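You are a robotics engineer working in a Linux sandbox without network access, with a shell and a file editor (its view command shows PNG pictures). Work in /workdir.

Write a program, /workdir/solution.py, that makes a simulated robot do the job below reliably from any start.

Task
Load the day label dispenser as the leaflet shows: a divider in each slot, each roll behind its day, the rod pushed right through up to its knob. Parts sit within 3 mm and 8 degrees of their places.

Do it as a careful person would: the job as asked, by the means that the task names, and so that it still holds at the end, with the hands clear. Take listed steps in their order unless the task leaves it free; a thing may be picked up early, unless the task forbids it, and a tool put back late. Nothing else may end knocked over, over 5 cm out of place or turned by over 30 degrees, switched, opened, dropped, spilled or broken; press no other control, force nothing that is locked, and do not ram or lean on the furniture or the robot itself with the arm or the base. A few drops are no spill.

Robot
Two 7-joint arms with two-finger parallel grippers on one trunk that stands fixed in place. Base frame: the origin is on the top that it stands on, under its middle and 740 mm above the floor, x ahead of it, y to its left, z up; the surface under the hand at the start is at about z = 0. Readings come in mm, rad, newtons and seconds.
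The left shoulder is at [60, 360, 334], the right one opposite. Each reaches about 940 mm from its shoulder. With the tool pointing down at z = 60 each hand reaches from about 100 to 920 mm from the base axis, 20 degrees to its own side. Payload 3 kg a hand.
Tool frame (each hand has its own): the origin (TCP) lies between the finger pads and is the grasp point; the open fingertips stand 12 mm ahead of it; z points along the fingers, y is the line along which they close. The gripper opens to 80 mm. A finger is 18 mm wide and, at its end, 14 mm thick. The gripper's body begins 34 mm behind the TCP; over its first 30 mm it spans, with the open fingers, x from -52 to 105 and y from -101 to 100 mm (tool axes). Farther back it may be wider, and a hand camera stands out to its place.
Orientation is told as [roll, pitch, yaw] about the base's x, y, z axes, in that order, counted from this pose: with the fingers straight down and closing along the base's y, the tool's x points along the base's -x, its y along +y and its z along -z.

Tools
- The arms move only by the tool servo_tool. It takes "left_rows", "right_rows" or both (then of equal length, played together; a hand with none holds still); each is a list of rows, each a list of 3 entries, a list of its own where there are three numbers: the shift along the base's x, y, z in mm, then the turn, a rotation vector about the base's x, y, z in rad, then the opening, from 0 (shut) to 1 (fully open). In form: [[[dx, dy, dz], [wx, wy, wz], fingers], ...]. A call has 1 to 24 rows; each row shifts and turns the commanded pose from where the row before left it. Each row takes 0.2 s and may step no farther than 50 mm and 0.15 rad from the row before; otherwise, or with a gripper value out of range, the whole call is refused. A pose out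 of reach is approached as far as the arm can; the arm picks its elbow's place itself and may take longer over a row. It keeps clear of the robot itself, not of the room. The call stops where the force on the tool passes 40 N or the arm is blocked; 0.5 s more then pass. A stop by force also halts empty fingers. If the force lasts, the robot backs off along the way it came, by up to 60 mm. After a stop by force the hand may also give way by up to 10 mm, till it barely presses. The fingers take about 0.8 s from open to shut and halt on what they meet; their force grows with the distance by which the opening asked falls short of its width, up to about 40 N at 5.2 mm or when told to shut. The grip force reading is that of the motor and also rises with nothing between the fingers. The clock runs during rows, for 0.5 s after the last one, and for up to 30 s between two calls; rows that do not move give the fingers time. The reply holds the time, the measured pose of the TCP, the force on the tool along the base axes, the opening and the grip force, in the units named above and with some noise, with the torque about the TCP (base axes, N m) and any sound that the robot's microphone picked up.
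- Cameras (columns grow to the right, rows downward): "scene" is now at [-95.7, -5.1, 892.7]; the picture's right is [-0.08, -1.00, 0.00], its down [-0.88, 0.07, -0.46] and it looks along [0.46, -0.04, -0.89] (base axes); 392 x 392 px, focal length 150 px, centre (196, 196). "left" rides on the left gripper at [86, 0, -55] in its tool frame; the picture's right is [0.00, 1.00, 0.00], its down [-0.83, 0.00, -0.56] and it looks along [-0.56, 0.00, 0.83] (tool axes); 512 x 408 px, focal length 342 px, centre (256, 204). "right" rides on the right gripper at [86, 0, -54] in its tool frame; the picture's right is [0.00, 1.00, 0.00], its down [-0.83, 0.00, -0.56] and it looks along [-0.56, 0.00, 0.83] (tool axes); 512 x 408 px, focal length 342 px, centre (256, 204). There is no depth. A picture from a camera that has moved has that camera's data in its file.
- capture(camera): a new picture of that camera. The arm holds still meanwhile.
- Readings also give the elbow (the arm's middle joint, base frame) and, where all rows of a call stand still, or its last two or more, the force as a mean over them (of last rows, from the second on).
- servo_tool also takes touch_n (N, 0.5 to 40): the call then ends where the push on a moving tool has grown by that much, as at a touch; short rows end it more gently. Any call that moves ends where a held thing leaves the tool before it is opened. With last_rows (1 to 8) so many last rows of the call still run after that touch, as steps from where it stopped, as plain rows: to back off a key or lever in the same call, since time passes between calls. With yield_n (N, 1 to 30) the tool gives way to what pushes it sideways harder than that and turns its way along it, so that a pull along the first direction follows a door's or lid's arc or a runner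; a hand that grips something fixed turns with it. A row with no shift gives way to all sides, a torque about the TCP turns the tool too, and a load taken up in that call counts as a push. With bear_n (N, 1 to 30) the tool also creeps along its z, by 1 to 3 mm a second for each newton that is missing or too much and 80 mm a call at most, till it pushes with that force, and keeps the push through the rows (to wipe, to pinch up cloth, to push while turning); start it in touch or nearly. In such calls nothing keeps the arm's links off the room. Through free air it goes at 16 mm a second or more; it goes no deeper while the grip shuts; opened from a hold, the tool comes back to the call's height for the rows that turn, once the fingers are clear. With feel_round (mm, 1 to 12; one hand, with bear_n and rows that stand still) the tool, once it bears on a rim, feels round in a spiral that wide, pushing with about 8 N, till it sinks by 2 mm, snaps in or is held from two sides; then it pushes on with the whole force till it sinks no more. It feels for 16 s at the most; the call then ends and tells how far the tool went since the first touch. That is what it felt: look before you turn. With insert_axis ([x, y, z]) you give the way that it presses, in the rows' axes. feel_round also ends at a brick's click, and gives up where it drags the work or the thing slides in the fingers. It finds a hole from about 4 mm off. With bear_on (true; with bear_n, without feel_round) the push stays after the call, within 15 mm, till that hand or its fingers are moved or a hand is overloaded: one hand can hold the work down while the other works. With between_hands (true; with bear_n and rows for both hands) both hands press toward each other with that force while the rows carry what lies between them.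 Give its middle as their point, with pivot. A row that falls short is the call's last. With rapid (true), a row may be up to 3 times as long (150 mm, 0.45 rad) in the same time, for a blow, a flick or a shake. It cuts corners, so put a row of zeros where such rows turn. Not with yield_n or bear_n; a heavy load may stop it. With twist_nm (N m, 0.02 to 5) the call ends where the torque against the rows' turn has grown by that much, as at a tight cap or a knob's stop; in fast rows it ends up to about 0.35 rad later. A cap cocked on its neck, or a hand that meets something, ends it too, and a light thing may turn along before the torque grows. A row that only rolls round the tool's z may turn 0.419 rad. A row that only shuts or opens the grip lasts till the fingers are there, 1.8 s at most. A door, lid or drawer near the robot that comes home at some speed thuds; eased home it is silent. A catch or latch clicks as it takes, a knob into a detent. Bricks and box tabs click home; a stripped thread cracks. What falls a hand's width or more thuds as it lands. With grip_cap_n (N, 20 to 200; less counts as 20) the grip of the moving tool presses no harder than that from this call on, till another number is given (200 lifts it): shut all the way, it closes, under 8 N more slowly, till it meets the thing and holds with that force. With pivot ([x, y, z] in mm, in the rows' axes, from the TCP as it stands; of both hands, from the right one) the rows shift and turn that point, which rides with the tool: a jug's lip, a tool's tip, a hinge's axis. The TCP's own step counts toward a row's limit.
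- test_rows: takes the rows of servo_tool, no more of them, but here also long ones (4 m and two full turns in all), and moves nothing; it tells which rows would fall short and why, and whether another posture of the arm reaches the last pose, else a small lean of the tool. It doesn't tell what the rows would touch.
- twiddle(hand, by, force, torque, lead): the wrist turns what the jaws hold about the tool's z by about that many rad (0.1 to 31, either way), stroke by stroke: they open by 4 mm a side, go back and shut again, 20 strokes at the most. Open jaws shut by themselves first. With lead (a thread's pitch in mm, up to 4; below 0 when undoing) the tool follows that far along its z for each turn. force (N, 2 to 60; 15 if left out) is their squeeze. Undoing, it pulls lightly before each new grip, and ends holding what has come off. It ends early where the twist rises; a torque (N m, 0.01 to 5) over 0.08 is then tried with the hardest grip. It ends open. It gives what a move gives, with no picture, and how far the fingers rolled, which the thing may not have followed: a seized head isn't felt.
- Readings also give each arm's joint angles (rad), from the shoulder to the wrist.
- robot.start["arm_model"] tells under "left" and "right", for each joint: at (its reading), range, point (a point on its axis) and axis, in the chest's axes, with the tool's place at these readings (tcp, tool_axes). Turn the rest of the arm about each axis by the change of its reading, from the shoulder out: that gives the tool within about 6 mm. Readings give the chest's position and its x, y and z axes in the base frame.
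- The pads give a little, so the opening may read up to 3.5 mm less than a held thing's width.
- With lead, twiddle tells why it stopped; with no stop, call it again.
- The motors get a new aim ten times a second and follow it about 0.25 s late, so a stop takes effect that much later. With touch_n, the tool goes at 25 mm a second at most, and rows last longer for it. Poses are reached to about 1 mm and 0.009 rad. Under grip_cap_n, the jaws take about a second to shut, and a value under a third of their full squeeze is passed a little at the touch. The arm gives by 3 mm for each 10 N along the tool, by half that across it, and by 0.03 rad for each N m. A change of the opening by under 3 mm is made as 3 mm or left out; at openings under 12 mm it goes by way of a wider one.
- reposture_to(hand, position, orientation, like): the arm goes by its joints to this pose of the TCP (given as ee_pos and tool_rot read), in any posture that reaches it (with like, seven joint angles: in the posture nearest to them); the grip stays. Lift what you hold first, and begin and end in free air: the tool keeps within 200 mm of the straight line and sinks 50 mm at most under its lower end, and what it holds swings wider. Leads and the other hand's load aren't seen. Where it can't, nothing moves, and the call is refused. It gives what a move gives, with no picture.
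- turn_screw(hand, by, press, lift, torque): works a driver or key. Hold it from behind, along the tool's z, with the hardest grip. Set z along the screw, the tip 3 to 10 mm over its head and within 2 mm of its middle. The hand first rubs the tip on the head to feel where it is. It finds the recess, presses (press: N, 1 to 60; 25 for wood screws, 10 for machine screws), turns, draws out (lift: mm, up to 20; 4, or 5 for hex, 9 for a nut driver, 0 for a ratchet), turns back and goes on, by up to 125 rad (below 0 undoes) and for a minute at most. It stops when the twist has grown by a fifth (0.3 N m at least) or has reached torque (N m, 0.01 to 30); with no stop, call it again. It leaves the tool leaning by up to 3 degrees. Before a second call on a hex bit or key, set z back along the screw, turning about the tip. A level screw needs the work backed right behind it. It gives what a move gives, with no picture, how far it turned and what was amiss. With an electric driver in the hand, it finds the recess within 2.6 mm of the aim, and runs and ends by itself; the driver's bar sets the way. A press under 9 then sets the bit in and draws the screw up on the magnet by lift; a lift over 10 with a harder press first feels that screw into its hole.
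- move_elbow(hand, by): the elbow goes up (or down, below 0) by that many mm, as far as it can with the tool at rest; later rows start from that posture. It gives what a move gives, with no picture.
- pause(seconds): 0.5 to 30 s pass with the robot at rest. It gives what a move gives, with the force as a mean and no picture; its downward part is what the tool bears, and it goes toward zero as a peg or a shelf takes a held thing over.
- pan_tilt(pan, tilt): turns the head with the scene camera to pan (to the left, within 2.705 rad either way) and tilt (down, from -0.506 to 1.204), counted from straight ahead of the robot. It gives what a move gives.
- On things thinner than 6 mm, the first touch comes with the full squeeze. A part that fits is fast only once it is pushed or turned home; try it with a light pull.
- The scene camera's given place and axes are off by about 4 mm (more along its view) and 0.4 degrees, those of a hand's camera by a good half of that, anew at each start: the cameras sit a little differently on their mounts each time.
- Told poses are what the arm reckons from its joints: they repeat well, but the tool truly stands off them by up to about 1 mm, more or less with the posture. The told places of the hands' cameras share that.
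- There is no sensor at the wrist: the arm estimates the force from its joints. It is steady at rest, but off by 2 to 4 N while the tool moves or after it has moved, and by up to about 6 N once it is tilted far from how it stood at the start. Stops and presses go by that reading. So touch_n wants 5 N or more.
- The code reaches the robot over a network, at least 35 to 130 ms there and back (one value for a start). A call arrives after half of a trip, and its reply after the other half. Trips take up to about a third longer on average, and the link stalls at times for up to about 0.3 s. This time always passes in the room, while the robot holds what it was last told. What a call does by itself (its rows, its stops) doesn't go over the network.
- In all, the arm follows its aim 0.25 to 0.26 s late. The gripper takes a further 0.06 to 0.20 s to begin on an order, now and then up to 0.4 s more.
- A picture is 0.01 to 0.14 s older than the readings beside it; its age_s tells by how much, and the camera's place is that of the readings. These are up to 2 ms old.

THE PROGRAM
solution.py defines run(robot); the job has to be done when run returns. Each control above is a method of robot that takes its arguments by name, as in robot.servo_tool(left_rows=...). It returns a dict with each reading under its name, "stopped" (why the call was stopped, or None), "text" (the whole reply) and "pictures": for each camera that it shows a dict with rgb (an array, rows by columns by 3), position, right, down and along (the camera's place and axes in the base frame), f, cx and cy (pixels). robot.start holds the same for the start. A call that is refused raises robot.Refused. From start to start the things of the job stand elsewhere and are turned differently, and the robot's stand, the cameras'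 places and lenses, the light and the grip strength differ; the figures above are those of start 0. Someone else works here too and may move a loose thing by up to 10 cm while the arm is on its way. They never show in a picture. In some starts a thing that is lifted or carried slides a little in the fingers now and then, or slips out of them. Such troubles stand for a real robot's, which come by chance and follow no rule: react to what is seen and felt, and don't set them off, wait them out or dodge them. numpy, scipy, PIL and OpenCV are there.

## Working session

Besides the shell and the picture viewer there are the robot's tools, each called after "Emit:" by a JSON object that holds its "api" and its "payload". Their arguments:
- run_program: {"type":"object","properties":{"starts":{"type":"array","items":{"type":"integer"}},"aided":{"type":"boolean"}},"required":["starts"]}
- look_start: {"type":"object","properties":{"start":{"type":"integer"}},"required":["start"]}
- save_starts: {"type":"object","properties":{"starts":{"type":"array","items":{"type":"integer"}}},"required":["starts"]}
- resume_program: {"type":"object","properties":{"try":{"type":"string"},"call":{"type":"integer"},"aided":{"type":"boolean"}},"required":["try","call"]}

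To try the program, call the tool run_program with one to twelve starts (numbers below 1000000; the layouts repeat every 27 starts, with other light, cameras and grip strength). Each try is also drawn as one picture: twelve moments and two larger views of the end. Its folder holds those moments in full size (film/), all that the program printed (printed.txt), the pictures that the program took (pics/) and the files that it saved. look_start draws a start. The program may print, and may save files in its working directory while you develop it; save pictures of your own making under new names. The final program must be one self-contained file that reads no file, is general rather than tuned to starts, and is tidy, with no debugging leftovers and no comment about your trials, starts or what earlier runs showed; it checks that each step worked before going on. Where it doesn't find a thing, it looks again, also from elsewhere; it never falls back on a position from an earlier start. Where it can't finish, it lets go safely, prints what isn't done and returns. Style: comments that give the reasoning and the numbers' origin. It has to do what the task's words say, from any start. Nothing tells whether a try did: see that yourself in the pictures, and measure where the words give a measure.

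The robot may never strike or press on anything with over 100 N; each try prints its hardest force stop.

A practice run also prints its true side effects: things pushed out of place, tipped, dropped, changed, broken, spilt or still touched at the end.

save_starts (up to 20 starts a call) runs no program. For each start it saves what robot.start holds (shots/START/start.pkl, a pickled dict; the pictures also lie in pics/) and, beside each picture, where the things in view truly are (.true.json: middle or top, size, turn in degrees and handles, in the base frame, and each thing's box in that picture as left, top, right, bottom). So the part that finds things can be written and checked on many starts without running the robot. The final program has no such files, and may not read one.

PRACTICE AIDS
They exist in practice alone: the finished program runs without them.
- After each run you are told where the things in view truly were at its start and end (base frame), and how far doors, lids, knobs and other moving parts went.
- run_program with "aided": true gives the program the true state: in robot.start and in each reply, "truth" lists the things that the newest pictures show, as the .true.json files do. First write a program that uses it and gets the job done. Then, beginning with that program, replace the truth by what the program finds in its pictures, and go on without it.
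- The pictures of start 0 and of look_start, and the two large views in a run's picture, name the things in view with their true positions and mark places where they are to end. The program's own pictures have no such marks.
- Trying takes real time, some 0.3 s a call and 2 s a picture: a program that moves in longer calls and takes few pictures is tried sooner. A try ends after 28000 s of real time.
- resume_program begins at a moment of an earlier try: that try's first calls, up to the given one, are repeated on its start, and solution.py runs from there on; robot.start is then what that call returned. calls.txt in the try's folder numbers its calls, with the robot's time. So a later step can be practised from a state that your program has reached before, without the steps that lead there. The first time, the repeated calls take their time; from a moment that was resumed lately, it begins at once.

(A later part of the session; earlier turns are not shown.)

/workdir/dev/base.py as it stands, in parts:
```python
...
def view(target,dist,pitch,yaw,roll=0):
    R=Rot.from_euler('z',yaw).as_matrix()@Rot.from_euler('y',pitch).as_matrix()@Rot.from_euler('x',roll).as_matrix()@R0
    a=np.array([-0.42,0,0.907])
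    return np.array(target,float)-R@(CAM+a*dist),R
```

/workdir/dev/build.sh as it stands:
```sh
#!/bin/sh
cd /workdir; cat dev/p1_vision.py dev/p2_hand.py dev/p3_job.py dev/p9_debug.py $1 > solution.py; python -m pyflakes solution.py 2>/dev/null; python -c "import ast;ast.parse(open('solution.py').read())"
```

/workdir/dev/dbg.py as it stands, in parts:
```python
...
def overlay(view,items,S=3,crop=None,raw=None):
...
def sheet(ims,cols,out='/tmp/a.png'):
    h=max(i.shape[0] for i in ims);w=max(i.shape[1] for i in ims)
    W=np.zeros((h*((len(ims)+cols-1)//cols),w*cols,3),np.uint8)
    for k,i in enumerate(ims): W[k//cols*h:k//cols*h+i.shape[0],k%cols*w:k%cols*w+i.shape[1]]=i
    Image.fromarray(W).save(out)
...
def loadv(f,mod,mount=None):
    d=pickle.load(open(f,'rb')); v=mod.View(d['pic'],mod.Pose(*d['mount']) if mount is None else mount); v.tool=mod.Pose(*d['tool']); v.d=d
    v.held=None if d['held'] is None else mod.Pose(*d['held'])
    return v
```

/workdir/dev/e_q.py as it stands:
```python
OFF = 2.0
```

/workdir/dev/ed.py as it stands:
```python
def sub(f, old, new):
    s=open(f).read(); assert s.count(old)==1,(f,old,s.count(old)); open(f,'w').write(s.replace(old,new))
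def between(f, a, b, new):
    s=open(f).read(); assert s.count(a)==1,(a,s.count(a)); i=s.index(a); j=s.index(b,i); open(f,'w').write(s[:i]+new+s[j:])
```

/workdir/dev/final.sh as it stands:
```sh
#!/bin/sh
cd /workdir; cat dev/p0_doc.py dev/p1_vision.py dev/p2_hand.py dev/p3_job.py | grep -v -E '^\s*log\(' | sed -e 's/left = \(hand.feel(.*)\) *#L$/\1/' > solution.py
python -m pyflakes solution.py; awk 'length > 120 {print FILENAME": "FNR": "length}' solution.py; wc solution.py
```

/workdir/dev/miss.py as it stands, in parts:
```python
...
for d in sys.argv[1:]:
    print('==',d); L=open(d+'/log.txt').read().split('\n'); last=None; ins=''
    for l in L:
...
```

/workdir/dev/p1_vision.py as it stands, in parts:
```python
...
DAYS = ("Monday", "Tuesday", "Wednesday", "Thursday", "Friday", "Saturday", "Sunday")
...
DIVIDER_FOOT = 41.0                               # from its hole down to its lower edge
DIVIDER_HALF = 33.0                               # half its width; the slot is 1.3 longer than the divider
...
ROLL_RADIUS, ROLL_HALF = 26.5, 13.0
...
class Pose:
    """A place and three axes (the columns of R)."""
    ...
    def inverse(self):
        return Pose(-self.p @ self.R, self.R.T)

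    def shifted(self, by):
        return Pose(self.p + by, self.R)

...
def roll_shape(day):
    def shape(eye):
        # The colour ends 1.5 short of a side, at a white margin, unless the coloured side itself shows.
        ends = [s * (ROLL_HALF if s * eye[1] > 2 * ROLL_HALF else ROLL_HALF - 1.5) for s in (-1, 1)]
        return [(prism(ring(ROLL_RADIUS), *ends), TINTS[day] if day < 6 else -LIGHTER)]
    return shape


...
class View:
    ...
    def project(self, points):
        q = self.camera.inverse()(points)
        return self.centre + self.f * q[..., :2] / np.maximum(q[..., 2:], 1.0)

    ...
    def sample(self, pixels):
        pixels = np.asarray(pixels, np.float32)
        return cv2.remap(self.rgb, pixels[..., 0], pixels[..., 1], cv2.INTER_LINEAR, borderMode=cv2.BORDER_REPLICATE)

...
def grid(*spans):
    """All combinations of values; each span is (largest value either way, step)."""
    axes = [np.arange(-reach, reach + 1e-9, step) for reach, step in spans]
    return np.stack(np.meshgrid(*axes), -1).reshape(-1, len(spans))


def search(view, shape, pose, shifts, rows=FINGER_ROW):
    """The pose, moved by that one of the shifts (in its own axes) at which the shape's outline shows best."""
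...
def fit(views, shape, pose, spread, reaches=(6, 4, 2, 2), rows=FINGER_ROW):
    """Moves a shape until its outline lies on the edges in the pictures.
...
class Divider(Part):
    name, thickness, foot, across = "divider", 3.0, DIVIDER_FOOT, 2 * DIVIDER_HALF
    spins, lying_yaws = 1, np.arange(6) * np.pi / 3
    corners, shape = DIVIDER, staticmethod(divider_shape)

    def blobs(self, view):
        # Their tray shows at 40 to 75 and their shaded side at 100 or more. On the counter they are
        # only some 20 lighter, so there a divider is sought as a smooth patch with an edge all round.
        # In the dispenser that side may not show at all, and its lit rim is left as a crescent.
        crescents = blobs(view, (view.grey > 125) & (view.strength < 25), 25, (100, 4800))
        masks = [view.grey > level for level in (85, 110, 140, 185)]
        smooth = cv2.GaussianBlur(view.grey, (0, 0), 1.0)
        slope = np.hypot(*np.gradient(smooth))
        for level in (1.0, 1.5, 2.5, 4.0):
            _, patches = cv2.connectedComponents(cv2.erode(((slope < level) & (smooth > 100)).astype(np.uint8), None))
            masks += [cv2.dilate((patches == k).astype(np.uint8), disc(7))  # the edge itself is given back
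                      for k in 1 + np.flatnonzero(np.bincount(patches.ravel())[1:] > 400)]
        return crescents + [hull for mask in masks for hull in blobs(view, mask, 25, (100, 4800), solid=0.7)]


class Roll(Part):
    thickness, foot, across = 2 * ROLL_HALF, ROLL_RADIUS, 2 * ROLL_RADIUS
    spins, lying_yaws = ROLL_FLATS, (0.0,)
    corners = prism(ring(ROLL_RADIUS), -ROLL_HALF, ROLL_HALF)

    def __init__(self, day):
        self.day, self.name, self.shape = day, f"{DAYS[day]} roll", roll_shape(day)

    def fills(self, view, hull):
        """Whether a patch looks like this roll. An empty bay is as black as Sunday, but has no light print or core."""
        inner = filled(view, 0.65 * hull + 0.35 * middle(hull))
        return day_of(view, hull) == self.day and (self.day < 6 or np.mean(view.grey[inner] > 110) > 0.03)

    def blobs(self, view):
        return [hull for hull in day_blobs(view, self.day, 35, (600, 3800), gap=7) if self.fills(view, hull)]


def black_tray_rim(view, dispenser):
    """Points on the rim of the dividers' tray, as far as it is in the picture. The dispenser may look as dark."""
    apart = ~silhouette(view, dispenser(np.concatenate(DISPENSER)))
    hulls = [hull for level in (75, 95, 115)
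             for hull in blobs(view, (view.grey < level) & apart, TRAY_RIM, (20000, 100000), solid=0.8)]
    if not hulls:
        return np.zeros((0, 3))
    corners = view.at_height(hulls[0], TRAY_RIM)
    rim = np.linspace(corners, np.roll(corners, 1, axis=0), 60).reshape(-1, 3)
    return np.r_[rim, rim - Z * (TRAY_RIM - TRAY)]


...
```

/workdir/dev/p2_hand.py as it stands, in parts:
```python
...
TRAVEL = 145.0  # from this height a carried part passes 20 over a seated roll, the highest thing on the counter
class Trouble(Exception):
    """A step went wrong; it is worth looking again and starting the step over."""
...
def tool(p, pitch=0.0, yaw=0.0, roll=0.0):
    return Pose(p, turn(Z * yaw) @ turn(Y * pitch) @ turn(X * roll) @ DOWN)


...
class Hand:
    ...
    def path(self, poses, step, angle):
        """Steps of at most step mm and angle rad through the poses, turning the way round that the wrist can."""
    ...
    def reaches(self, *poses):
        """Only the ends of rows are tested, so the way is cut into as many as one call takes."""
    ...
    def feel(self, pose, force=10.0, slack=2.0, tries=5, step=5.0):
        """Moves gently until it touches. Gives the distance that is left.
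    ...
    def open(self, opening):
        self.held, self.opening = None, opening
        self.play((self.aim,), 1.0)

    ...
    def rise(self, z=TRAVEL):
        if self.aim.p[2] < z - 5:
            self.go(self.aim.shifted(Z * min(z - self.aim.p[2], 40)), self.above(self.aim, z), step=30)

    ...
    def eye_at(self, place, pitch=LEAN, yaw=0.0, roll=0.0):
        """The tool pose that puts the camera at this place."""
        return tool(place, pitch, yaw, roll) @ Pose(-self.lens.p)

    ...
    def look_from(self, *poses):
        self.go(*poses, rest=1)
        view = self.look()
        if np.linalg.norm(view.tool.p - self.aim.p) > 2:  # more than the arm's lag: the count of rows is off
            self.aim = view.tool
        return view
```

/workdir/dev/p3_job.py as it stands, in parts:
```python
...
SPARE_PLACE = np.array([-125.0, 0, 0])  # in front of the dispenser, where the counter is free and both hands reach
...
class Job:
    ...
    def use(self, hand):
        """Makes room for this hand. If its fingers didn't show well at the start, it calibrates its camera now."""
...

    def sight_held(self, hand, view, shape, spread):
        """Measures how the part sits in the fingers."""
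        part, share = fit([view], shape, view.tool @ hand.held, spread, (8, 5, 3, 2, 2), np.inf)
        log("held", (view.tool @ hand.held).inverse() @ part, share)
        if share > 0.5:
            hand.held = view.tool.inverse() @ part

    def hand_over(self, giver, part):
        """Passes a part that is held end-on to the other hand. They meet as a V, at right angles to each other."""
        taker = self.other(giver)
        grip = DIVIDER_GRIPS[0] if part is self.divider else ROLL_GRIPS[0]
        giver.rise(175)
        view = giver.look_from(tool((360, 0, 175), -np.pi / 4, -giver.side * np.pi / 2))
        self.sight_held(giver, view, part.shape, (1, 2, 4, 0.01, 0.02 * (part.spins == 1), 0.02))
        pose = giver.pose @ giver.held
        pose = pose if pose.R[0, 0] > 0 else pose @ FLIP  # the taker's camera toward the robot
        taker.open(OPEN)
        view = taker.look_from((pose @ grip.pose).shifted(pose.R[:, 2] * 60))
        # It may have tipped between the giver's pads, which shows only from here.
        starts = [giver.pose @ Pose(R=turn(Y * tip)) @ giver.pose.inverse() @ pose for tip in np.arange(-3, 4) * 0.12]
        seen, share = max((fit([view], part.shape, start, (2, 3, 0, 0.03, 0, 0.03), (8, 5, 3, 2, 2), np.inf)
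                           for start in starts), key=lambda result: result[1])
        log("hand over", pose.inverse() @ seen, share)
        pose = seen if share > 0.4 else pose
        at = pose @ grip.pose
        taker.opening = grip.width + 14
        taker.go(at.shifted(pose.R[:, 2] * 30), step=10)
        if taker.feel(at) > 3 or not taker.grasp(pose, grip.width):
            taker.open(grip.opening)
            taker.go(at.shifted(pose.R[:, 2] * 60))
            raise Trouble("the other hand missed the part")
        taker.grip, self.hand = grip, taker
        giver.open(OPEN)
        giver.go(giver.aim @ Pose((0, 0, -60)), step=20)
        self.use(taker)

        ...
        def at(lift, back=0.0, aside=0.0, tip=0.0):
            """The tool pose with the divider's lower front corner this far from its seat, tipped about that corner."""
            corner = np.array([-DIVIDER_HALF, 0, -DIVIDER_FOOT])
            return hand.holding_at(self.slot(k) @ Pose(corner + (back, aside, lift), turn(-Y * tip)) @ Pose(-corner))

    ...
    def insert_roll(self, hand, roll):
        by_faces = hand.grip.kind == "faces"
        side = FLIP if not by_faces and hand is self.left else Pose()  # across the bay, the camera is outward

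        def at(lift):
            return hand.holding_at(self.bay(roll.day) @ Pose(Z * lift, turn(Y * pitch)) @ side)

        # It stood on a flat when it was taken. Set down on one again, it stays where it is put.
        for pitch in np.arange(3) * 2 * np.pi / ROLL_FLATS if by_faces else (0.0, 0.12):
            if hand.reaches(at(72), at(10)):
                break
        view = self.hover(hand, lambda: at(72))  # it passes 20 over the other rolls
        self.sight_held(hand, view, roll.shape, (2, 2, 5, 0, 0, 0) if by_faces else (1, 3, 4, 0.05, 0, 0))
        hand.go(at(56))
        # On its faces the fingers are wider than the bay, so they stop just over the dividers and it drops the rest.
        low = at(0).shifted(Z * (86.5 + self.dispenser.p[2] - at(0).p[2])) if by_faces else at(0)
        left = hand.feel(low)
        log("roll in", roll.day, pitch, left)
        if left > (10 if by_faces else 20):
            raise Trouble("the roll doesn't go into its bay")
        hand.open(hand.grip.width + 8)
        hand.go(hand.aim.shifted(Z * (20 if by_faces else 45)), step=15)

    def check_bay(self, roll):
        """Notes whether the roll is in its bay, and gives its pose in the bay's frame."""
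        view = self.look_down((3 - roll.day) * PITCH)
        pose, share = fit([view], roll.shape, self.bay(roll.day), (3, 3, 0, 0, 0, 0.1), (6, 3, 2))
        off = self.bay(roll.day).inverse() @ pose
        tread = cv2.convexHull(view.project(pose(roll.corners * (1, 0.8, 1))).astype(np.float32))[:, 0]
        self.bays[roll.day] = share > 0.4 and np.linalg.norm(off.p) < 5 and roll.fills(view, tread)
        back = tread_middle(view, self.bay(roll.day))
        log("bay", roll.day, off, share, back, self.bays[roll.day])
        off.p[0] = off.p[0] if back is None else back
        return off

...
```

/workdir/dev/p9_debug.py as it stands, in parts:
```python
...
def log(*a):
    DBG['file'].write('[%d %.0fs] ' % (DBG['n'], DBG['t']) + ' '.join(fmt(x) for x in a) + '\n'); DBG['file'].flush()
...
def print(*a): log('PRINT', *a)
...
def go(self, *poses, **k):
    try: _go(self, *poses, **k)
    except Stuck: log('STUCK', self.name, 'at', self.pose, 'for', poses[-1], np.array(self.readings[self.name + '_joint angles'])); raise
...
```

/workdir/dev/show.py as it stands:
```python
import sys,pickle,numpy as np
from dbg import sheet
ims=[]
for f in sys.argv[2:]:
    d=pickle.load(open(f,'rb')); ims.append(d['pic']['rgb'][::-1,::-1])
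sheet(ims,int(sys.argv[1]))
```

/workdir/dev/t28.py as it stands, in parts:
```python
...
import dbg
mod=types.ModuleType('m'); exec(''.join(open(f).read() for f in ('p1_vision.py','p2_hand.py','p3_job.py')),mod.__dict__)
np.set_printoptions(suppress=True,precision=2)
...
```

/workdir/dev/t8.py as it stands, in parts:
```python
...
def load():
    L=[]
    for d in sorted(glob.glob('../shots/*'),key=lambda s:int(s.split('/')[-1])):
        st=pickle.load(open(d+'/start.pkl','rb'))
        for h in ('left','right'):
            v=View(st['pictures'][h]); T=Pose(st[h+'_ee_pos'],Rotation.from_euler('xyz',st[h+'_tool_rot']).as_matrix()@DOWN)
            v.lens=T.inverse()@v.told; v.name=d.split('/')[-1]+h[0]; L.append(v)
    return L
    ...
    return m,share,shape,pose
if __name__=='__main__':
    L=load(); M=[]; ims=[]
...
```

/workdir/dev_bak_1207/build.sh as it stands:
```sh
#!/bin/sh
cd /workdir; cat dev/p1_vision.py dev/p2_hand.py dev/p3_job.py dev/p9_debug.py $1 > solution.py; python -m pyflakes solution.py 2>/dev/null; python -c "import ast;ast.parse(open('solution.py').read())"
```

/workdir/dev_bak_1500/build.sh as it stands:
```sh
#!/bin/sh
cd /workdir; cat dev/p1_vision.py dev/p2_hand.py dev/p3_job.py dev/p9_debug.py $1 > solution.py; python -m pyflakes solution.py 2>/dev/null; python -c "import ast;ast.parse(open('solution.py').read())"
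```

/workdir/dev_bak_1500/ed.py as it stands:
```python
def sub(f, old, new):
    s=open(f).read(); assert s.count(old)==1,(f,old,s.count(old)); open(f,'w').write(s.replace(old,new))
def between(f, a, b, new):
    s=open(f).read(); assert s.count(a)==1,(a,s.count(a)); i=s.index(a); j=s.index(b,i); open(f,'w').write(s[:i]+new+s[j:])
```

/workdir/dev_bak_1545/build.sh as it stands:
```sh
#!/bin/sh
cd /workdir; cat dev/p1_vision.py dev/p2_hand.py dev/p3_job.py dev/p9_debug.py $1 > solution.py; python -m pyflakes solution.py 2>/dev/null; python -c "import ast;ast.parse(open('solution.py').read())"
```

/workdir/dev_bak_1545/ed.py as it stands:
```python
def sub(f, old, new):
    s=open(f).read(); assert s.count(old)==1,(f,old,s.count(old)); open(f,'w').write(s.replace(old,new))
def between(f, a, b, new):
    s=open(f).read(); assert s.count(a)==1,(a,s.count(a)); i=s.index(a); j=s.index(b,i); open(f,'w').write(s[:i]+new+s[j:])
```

View /tmp/a.png

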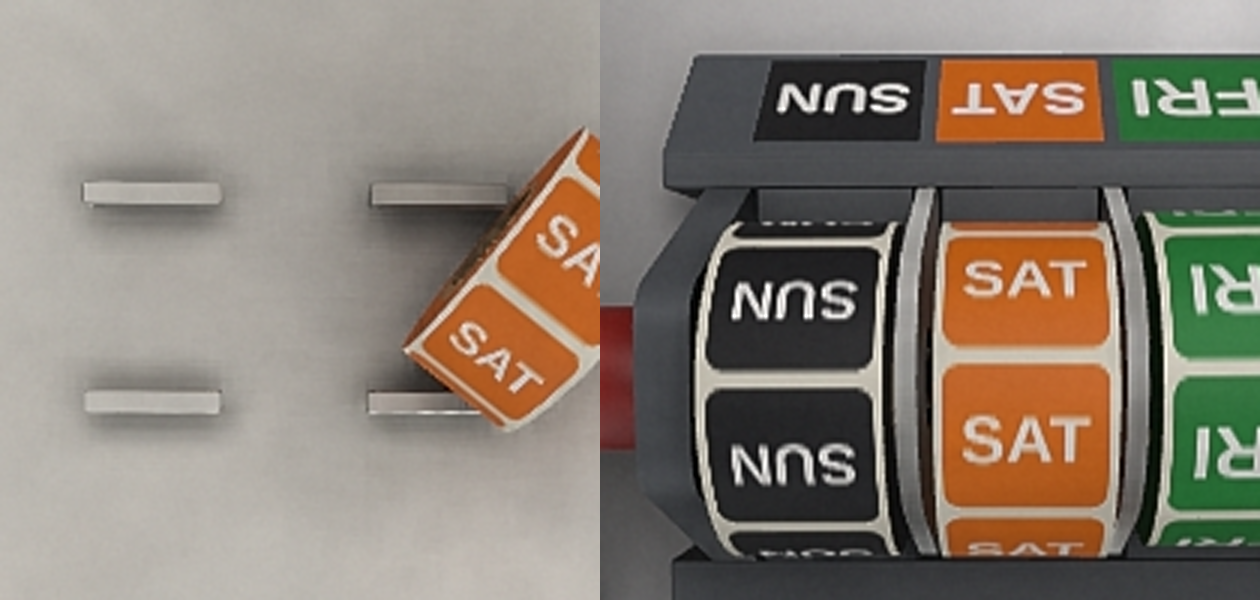

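```bash
cd /workdir; python - <<'E'
import json,glob,numpy as np,cv2
for s in range(27):
    seen={}
    for f in glob.glob(f'shots/{s}/**/*.true.json',recursive=True):
        T=json.load(open(f)); T=T if isinstance(T,list) else T.get('things',T)
        for t in T:
            if 'roll' in t['name'] and 'tray' not in t['name'] and (abs(t['yaw']+90)>5 or abs(t['centre'][2]-(36 if 'divider' in t['name'] else 31))>1): seen[(t['name'],tuple(t['centre']))]=(t['yaw'],t.get('tilt'))
    if seen: print(s,seen)
E
ls runs/001*/ runs/002*/ | head -30; ls /tmp/*.png | head -30
```

```text
17 {('saturday label roll', (355.0, 277.0, 31.0)): (52.0, 0)}
18 {('wednesday label roll', (234.0, 313.0, 31.0)): (-18.0, 0)}
runs/002_start1/:
pics
/tmp/a.png
/tmp/b.png
/tmp/d.png
/tmp/m.png
/tmp/r.pngls: cannot access 'runs/001*/': No such file or directory
```

```bash
cd /workdir; ls runs | head -20; ls runs/002_start1/pics | head -40; cat > dev/e_leaf.py <<'E'
OFF = 3.0
def do(self):
    for hand in self.hands: hand.rise(350)
    self.use(self.right); hand = self.use(self.left)
    for y in (-10, -170):
        hand.look_from(hand.eye_at((300, y, 300), -0.55))
Job.do = do
E
sh dev/build.sh dev/e_leaf.py
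```

```text
002_start1
004_start0
005_start26
006_start26
007_start26
008_start1
008_start10
008_start2
008_start3
008_start4
008_start7
009_start0
010_start0
011_start1
012_start1
012_start6
013_start6
014_start18
014_start6
014_start9
000_left.json
000_left.png
000_right.json
000_right.png
000_scene.json
000_scene.png
```

Emit:
{"api": "run_program", "payload": {"starts": [44], "aided": true}}

```text
start 44: the program ran to its end; ended at 16 s after 9 calls; force stops 0; side effects: none; picture: runs/052_start44/film.png
truly, at the start (base frame, mm): day label dispenser middle [344.0, -88.0, 33.0], turned -105.0 degrees; monday label roll middle [357.0, 198.0, 31.0], turned -90.0 degrees; tuesday label roll middle [232.0, 186.0, 31.0], turned -90.0 degrees; wednesday label roll middle [232.0, 302.0, 31.0], turned -90.0 degrees; thursday label roll middle [357.0, 136.0, 31.0], turned -90.0 degrees; friday label roll middle [232.0, 244.0, 31.0], turned -90.0 degrees; saturday label roll middle [355.0, 277.0, 31.0], turned 52.0 degrees; sunday label roll middle [232.0, 128.0, 31.0], turned -90.0 degrees; roll divider middle [232.0, -345.0, 36.0], turned -90.0 degrees; roll divider middle [232.0, -395.0, 36.0], turned -90.0 degrees; roll divider middle [347.0, -395.0, 36.0], turned -90.0 degrees; dispenser rod middle [327.0, -470.0, 18.0], turned 180.0 degrees; day label leaflet middle [597.0, -90.0, 133.0], turned -90.0 degrees; black divider tray middle [327.0, -395.0, 10.0], turned -90.0 degrees
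truly, at the end (base frame, mm): day label dispenser middle [344.0, -88.0, 33.0], turned -105.0 degrees; monday label roll middle [357.0, 198.0, 31.0], turned -90.0 degrees; tuesday label roll middle [232.0, 186.0, 31.0], turned -90.0 degrees; wednesday label roll middle [232.0, 302.0, 31.0], turned -90.0 degrees; thursday label roll middle [357.0, 136.0, 31.0], turned -90.0 degrees; friday label roll middle [232.0, 244.0, 31.0], turned -90.0 degrees; saturday label roll middle [355.0, 277.0, 31.0], turned 52.0 degrees; sunday label roll middle [232.0, 128.0, 31.0], turned -90.0 degrees; roll divider middle [232.0, -295.0, 36.0], turned -90.0 degrees; roll divider middle [232.0, -345.0, 36.0], turned -90.0 degrees; roll divider middle [232.0, -395.0, 36.0], turned -90.0 degrees; roll divider middle [347.0, -295.0, 36.0], turned -90.0 degrees; roll divider middle [347.0, -345.0, 36.0], turned -90.0 degrees; roll divider middle [347.0, -395.0, 36.0], turned -90.0 degrees; dispenser rod middle [327.0, -470.0, 18.0], turned 180.0 degrees; black divider tray middle [327.0, -395.0, 10.0], turned -90.0 degrees
```

```bash
cd /workdir; python - <<'E'
import pickle,cv2,numpy as np,glob
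fs=sorted(glob.glob('runs/053_start44/v*.pkl')+glob.glob('runs/052_start44/v*.pkl'))[-2:]
ims=[pickle.load(open(f,'rb'))['pic']['rgb'][::-1,::-1][100:,:] for f in fs]
cv2.imwrite('/tmp/a.png',cv2.resize(np.concatenate(ims,0),None,fx=1.8,fy=1.8,interpolation=cv2.INTER_CUBIC)[:,:,::-1])
E
```

```text
(no output)
```

View /tmp/a.png

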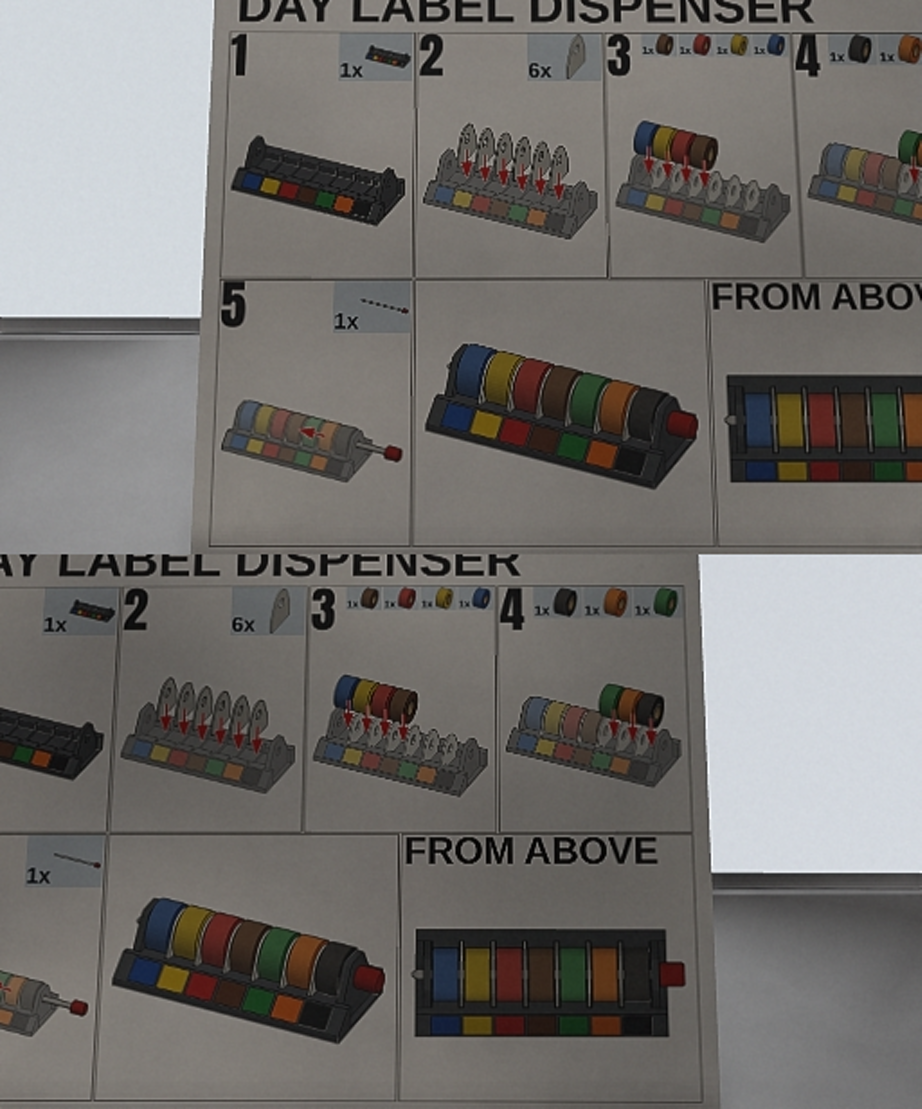

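```bash
cd /workdir; cat dev/dbg.py | head -30; cat > dev/t30.py <<'E'
import sys,re,glob,pickle; sys.path.insert(0,'dev')
import numpy as np, cv2, importlib.util
from dbg import loadv
src=open('dev/p1_vision.py').read(); import types; m=types.ModuleType('m'); exec(src,m.__dict__)
def cases(pats):
    for d in sorted(sum((glob.glob(p) for p in pats),[])):
        L=open(d+'/log.txt').read().split('\n'); day=None
        for l in L:
            a=re.search(r'inspect (\w+) roll',l)
            if a: day=m.DAYS.index(a[1])
            if 'take' in l: kind=l.split()[4]
            a=re.match(r'\[(\d+) .*\] held <',l)
            if a and day is not None and kind=='faces':
                f='%s/v%03d.pkl'%(d,int(a[1])); raw=pickle.load(open(f,'rb')); v=loadv(f,m)
                v=v[0] if isinstance(v,tuple) else v
                pose=m.Pose(*raw['tool'])@m.Pose(*raw['held'])
                p2,share=m.fit([v],m.roll_shape(day),pose,(2,2,5,0,0,0),(8,5,3,2,2),np.inf)
                yield f,day,v,(p2 if share>0.5 else pose),share
if __name__=='__main__':
    ims=[]
    for f,day,v,pose,share in cases(['runs/051_start44','runs/051_start43','runs/045_start30']):
        eye=pose.inverse()(v.camera.p); ang=np.arctan2(eye[0],eye[2])+np.arange(25,-25.1,-0.25)/26.5
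        pts=np.stack(np.broadcast_arrays(26.5*np.sin(ang)[:,None],np.arange(13,-13.1,-0.25),26.5*np.cos(ang)[:,None]),-1)
        ims.append(np.clip(v.sample(v.project(pose(pts))),0,255).astype(np.uint8)); print(f[5:],day,'%.2f'%share,end='; ')
    ims+=[ims[0]*0]*(-len(ims)%11)
    cv2.imwrite('/tmp/a.png',np.concatenate([np.concatenate(ims[i:i+11],1) for i in range(0,len(ims),11)],0)[:,:,::-1])
E
python dev/t30.py
```

```text
import numpy as np, cv2
from PIL import Image
def overlay(view,items,S=3,crop=None,raw=None):
    im=cv2.resize(np.clip(view.rgb,0,255).astype(np.uint8) if raw is None else raw,None,fx=S,fy=S,interpolation=cv2.INTER_CUBIC)
    allp=[]
    for shape,pose,rows in items:
        P,uv,n,w=view.outline(shape,pose,rows)
        if not len(P): continue
        off,h=view.steps(uv,n,w,2); allp.append(uv)
        for p,o,hh,nn in zip(uv,off,h,n):
            c=(0,255,0) if hh>4 and abs(o)<1 else (255,0,255) if hh>4 else (0,255,255)
            cv2.circle(im,tuple(np.round(((p+.5)*S-.5)*16).astype(int)),16,c,-1,cv2.LINE_AA,4)
    if crop and allp:
        a=np.concatenate(allp); c=(a.min(0)+a.max(0))/2*S; w,h=crop
        im=cv2.getRectSubPix(im,(w,h),(float(round(c[0]))+.5,float(round(c[1]))+.5))
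    return im[::-1,::-1]
def sheet(ims,cols,out='/tmp/a.png'):
    h=max(i.shape[0] for i in ims);w=max(i.shape[1] for i in ims)
    W=np.zeros((h*((len(ims)+cols-1)//cols),w*cols,3),np.uint8)
    for k,i in enumerate(ims): W[k//cols*h:k//cols*h+i.shape[0],k%cols*w:k%cols*w+i.shape[1]]=i
    Image.fromarray(W).save(out)
import pickle
def loadv(f,mod,mount=None):
    d=pickle.load(open(f,'rb')); v=mod.View(d['pic'],mod.Pose(*d['mount']) if mount is None else mount); v.tool=mod.Pose(*d['tool']); v.d=d
    v.held=None if d['held'] is None else mod.Pose(*d['held'])
    return v
045_start30/v187.pkl 0 0.76; 045_start30/v211.pkl 1 0.81; 045_start30/v235.pkl 2 0.76; 045_start30/v259.pkl 3 0.60; 045_start30/v283.pkl 4 0.69; 045_start30/v307.pkl 5 0.79; 045_start30/v331.pkl 6 0.67; 051_start43/v189.pkl 0 0.75; 051_start43/v213.pkl 1 0.66; 051_start43/v237.pkl 2 0.31; 051_start43/v245.pkl 2 0.36; 051_start43/v270.pkl 3 0.62; 051_start43/v294.pkl 4 0.76; 051_start43/v318.pkl 5 0.68; 051_start43/v363.pkl 6 0.65; 051_start44/v186.pkl 0 0.59; 051_start44/v210.pkl 1 0.71; 051_start44/v234.pkl 2 0.61; 051_start44/v258.pkl 3 0.64; 051_start44/v282.pkl 4 0.67; 051_start44/v306.pkl 5 0.80; 051_start44/v330.pkl 6 0.65; 
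```

View /tmp/a.png

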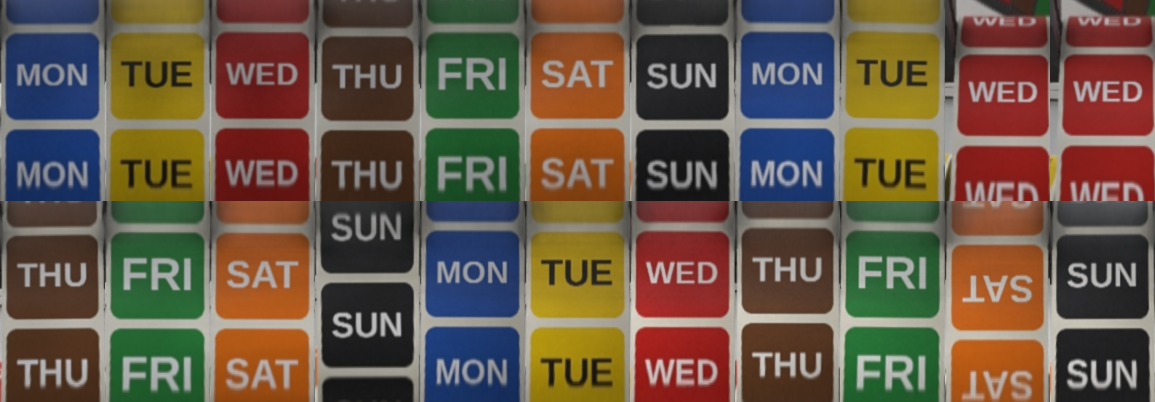

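```bash
cd /workdir/dev; python - <<'E'
from ed import *
sub('p1_vision.py', "\n\ndef black_tray_rim(view, dispenser):", '''
    def upside_down(self, view, pose):
        """Whether its print runs against that on the dispenser's front, from a close look at its tread."""
        # The tread is unrolled at 4 pixels a mm. The day's first three letters are 18 wide and 5.5 to 7.5 high.
        eye = pose.inverse()(view.camera.p)
        angles = np.arctan2(eye[0], eye[2]) - np.arange(-20, 20, 0.25) / ROLL_RADIUS
        points = ROLL_RADIUS * np.c_[np.sin(angles), 0 * angles, np.cos(angles)]
        tread = view.sample(view.project(pose(points[:, None] - np.arange(-12, 12, 0.25)[:, None] * Y))).mean(2)
        word = cv2.putText(np.zeros((80, 200), np.uint8), DAYS[self.day][:3].upper(), (10, 60), 0, 2, 255, 8)
        left, top, width, height = cv2.boundingRect(word)
        word = word[top:top + height, left:left + width] * np.float32(-1 if self.day == 1 else 1)  # black on yellow
        words = [np.pad(cv2.resize(word, (71, rows), interpolation=cv2.INTER_AREA), 4) for rows in (22, 26, 30)]
        upright_match, turned_match = (max(cv2.matchTemplate(each, word, cv2.TM_CCOEFF_NORMED).max() for word in words)
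                                       for each in (tread, cv2.flip(tread, -1)))
        log("print", upright_match, turned_match)
        return turned_match > max(upright_match + 0.1, 0.5)


def black_tray_rim(view, dispenser):''')
E
cd ..; cat > dev/t31.py <<'E'
from t30 import *
R={}
m.log=lambda _,a,b: R.setdefault(day,[]).append((a,b,f))
for f,day,v,pose,share in cases(['runs/051_start*','runs/045_start*','runs/023_start*']): m.Roll(day).upside_down(v,pose)
print(cv2.__version__)
for d in sorted(R):
    a=np.array([r[:2] for r in R[d]]); df=a[:,0]-a[:,1]
    print(d,len(a),'up min/med %.2f %.2f'%(a[:,0].min(),np.median(a[:,0])),'down max/med %.2f %.2f'%(a[:,1].max(),np.median(a[:,1])),'diff',np.round(np.sort(df)[:4],2),'%.2f'%np.median(df),R[d][df.argmin()][2][5:])
E
cd /workdir; PYTHONPATH=dev python dev/t31.py
```

```text
Traceback (most recent call last):
  File "/workdir/dev/t31.py", line 1, in <module>
    from t30 import *
  File "/workdir/dev/t30.py", line 2, in <module>
    import numpy as np, cv2, importlib.util
ModuleNotFoundError: No module named 'cv2'
```

```bash
cd /workdir; python dev/t31.py
```

```text
4.12.0
0 22 up min/med 0.83 0.88 down max/med 0.64 0.62 diff [0.22 0.23 0.23 0.24] 0.27 023_start13/v181.pkl
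1 22 up min/med 0.88 0.89 down max/med 0.41 0.39 diff [0.48 0.49 0.49 0.5 ] 0.50 045_start30/v211.pkl
2 23 up min/med 0.84 0.87 down max/med 0.39 0.35 diff [0.48 0.48 0.48 0.51] 0.53 051_start43/v245.pkl
3 22 up min/med 0.88 0.90 down max/med 0.64 0.61 diff [0.26 0.27 0.27 0.27] 0.29 023_start13/v253.pkl
4 22 up min/med 0.73 0.75 down max/med 0.38 0.36 diff [0.37 0.38 0.38 0.38] 0.39 045_start33/v286.pkl
5 22 up min/med 0.42 0.87 down max/med 0.87 0.43 diff [-0.45  0.42  0.43  0.43] 0.44 051_start44/v306.pkl
6 22 up min/med 0.88 0.90 down max/med 0.49 0.48 diff [0.4  0.41 0.41 0.41] 0.43 023_start13/v325.pkl
```

```bash
cd /workdir; cat > dev/t32.py <<'E'
from t30 import *
from dbg import overlay, sheet
ims=[]
for f,day,v,pose,share in cases(['runs/051_start*','runs/045_start*','runs/023_start*']):
    exp=v.tool@v.held
    shifts=m.grid((12,1.5),(2,1),(12,1.5))
    p=m.search(v,m.roll_shape(day),exp,shifts,np.inf)
    p2,s2=m.fit([v],m.roll_shape(day),p,(2,2,5,0,0,0),(5,3,2,2),np.inf)
    d=(pose.inverse()@p2).p
    if share<0.55 or np.linalg.norm(d)>1.5 or np.linalg.norm((exp.inverse()@p2).p)>4:
        print(f[5:],day,'%.2f %.2f'%(share,s2),np.round((exp.inverse()@pose).p,1),np.round((exp.inverse()@p2).p,1))
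        if len(ims)<4 and share<0.5: ims+= [overlay(v,[(m.roll_shape(day),q,np.inf)],S=1) for q in (exp,p2)]
sheet(ims,2)
E
python dev/t32.py
```

```text
023_start11/v262.pkl 3 0.60 0.64 [ 2.   0.3 -2.2] [ 0.9  0.3 -3.7]
023_start11/v310.pkl 5 0.46 0.70 [0. 0. 0.] [ 0.1  0.3 -2.7]
023_start13/v253.pkl 3 0.54 0.56 [ 0.3 -0.2  1. ] [-1.4 -0.1 -1.1]
023_start8/v237.pkl 2 0.79 0.79 [ 2.4  0.2 -5.9] [ 2.4  0.2 -5.9]
023_start8/v333.pkl 6 0.76 0.60 [-1.7 -0.5 -0.2] [  9.4   1.7 -12.9]
045_start27/v233.pkl 2 0.63 0.69 [-1.2  0.3  0.3] [-3.   0.4  0.4]
045_start28/v269.pkl 3 0.52 0.52 [-0.5 -0.3  0.8] [-0.5 -0.3  0.8]
045_start31/v252.pkl 3 0.51 0.51 [-0.8  0.3  0.5] [-0.8  0.3  0.5]
045_start31/v321.pkl 5 0.61 0.70 [-0.1  0.2  0.8] [-1.3  0.3 -0.1]
045_start31/v346.pkl 6 0.65 0.67 [-0.7 -0.1  0.1] [-1.9 -0.1 -1.2]
045_start34/v253.pkl 3 0.53 0.52 [-1.   1.3  1.3] [-0.9  1.3  1.3]
051_start36/v229.pkl 2 0.56 0.70 [-1.5  0.5  0.5] [-3.   0.4  0.2]
051_start36/v301.pkl 5 0.55 0.55 [-0.8  0.6  0.5] [-0.8  0.6  0.5]
051_start39/v253.pkl 3 0.63 0.61 [-0.4  0.8  1.4] [-1.1  0.8 -0.5]
051_start41/v181.pkl 0 0.48 0.48 [0. 0. 0.] [-0.4 -1.3  0.2]
051_start41/v205.pkl 1 0.52 0.60 [-0.5 -0.4  0.2] [-0.5 -0.4  0.2]
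051_start41/v229.pkl 2 0.64 0.81 [-0.5 -0.7  0.4] [-2.4 -0.7  1.2]
051_start41/v301.pkl 5 0.66 0.80 [-0.6 -0.6  0.6] [-2.5 -0.6  1.3]
051_start43/v237.pkl 2 0.31 0.78 [0. 0. 0.] [-0.7 -1.4 -4.6]
051_start43/v245.pkl 2 0.36 0.86 [0. 0. 0.] [-0.8 -1.4 -4.5]
051_start43/v318.pkl 5 0.68 0.75 [-1.  -0.6  0.5] [-2.9 -0.6  1.2]
051_start44/v234.pkl 2 0.61 0.78 [ 0.7 -0.8 -0.5] [-1.3 -0.9  0.3]
```

View /tmp/a.png

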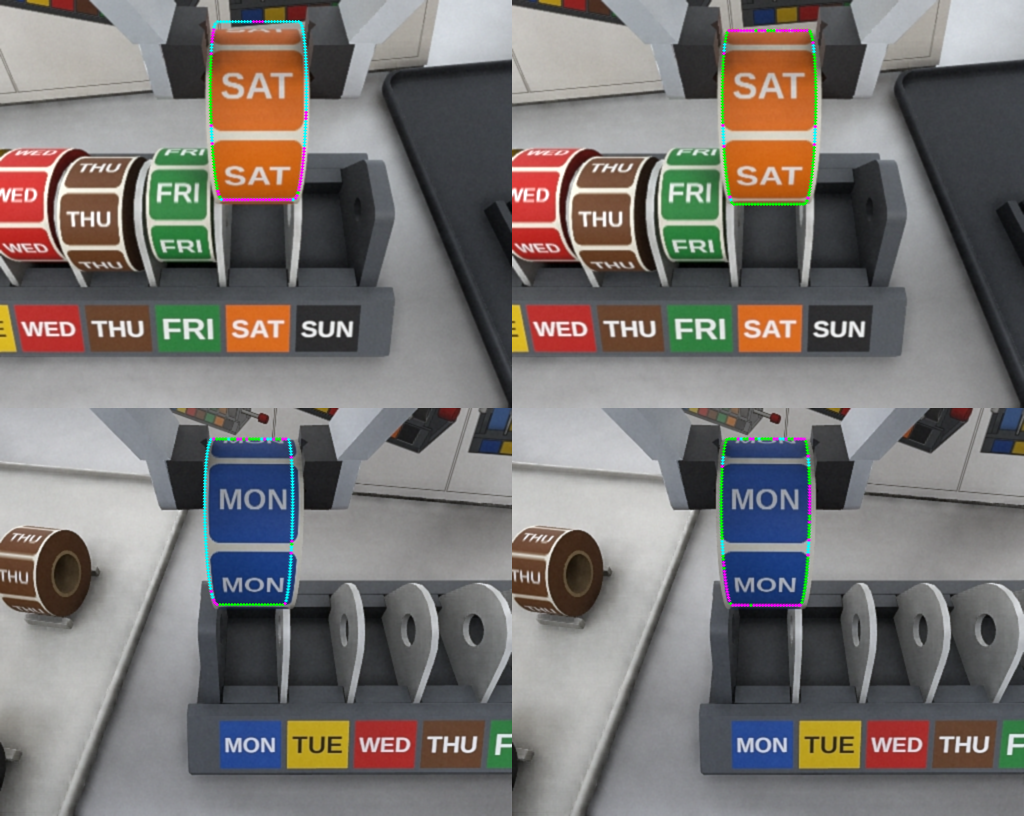

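```bash
cd /workdir/dev; python - <<'E'
from ed import *
f='p3_job.py'
between(f, "    def sight_held(self, hand, view, shape, spread):", "    def hand_over(self", '''    def sight_held(self, hand, view, shape, spread):
        """Measures how the part sits in the fingers, where it may have slid by some mm."""
        expected = view.tool @ hand.held
        slid = search(view, shape, expected, grid((2.4, 0.6), (1, 0.5), (2.4, 0.3)) * spread[:3], np.inf)
        part, share = max((fit([view], shape, start, spread, (8, 5, 3, 2, 2), np.inf) for start in (expected, slid)),
                          key=lambda result: result[1])
        log("held", expected.inverse() @ part, share)
        if share > 0.45:
            hand.held = view.tool.inverse() @ part

''')
sub(f, '''        hand.go(at(56))
        # On its faces''', '''        if by_faces and roll.times_turned < 3 and roll.upside_down(view, view.tool @ hand.held):
            self.turn_round(hand, roll)
        hand.go(at(56))
        # On its faces''')
sub(f, "    def check_bay(self, roll):", '''    def turn_round(self, hand, roll):
        """Stands the held roll the other way round before the dispenser, to be fetched anew, if the wrist can."""
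        roll.times_turned += 1
        high, low = (self.dispenser @ tool(SPARE_PLACE + Z * z, 0.0, np.pi) for z in (TRAVEL, 2 * ROLL_RADIUS - 10))
        if hand.reaches(high, low):
            hand.go(high, low.shifted(Z * 35), step=30)
            hand.feel(low, 6, tries=3)
            hand.open(hand.grip.opening)
            raise Trouble(f"the {roll.name} had to be turned round, as its print was upside down")

    def check_bay(self, roll):''')
sub('p1_vision.py', '''        self.day, self.name, self.shape = day, f"{DAYS[day]} roll", roll_shape(day)
''', '''        self.day, self.name, self.shape, self.times_turned = day, f"{DAYS[day]} roll", roll_shape(day), 0
''')
sub('p1_vision.py', 'name, thickness, foot, across = "divider", 3.0, DIVIDER_FOOT, 2 * DIVIDER_HALF', 'name, thickness, foot = "divider", 3.0, DIVIDER_FOOT')
sub('p1_vision.py', 'thickness, foot, across = 2 * ROLL_HALF, ROLL_RADIUS, 2 * ROLL_RADIUS', 'thickness, foot = 2 * ROLL_HALF, ROLL_RADIUS')
E
grep -n "\.across" p*.py; cd ..; cat > dev/t33.py <<'E'
from t30 import *
n=0;big=0
for d in sorted(glob.glob('runs/051_start*')+glob.glob('runs/045_start*')):
    L=open(d+'/log.txt').read().split('\n')
    for l in L:
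        if 'roll <' in l: break
        a=re.match(r'\[(\d+) .*\] held <',l)
        if a:
            f='%s/v%03d.pkl'%(d,int(a[1])); v=loadv(f,m); e=v.tool@v.held; sp=(2,2,0,0,0,0.02)
            s=m.search(v,m.divider_shape,e,m.grid((2.4,0.6),(1,0.5),(2.4,0.3))*sp[:3],np.inf)
            (p1,s1),(p2,s2)=[m.fit([v],m.divider_shape,q,sp,(8,5,3,2,2),np.inf) for q in (e,s)]
            n+=1; dd=(p1.inverse()@p2).p
            if s1<0.55 or s2>s1 and np.linalg.norm(dd)>0.4: print(f[5:],'%.2f %.2f'%(s1,s2),np.round((e.inverse()@p1).p,1),np.round((e.inverse()@p2).p,1))
print(n)
E
python dev/t33.py
```

```text
045_start27/v075.pkl 0.84 0.84 [-0.2  0.6  0. ] [-8.2  0.4 -0. ]
045_start35/v057.pkl 0.53 0.50 [ 0.4 -0.5 -0. ] [-2.1 -0.4 -0. ]
045_start35/v084.pkl 0.60 0.65 [ 0.2 -0.4  0. ] [-5.5 -0.1  0. ]
051_start36/v102.pkl 0.43 0.42 [-1.  -0.6  0. ] [-1.  -0.6  0. ]
051_start38/v075.pkl 0.52 0.51 [-3.3 -0.  -0. ] [-3.3 -0.  -0. ]
121
```

```bash
cd /workdir/dev; python - <<'E'
from ed import *
f='p3_job.py'
between(f, "        slid = search(view, shape, expected", "        log(\"held\"", '''        slid = search(view, shape, expected, grid((2.4, 0.6), (1, 0.5), (2.4, 0.3)) * spread[:3], np.inf)
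        as_taken, as_slid = (fit([view], shape, start, spread, (8, 5, 3, 2, 2), np.inf) for start in (expected, slid))
        part, share = as_slid if as_slid[1] > as_taken[1] + 0.12 else as_taken
''')
E
cd ..; sh dev/build.sh dev/e_q.py; python dev/show.py 2>/dev/null; cd dev; python show.py 2 ../runs/051_start41/v33[89].pkl ../runs/051_start41/v34[01].pkl
```

```text
(no output)
```

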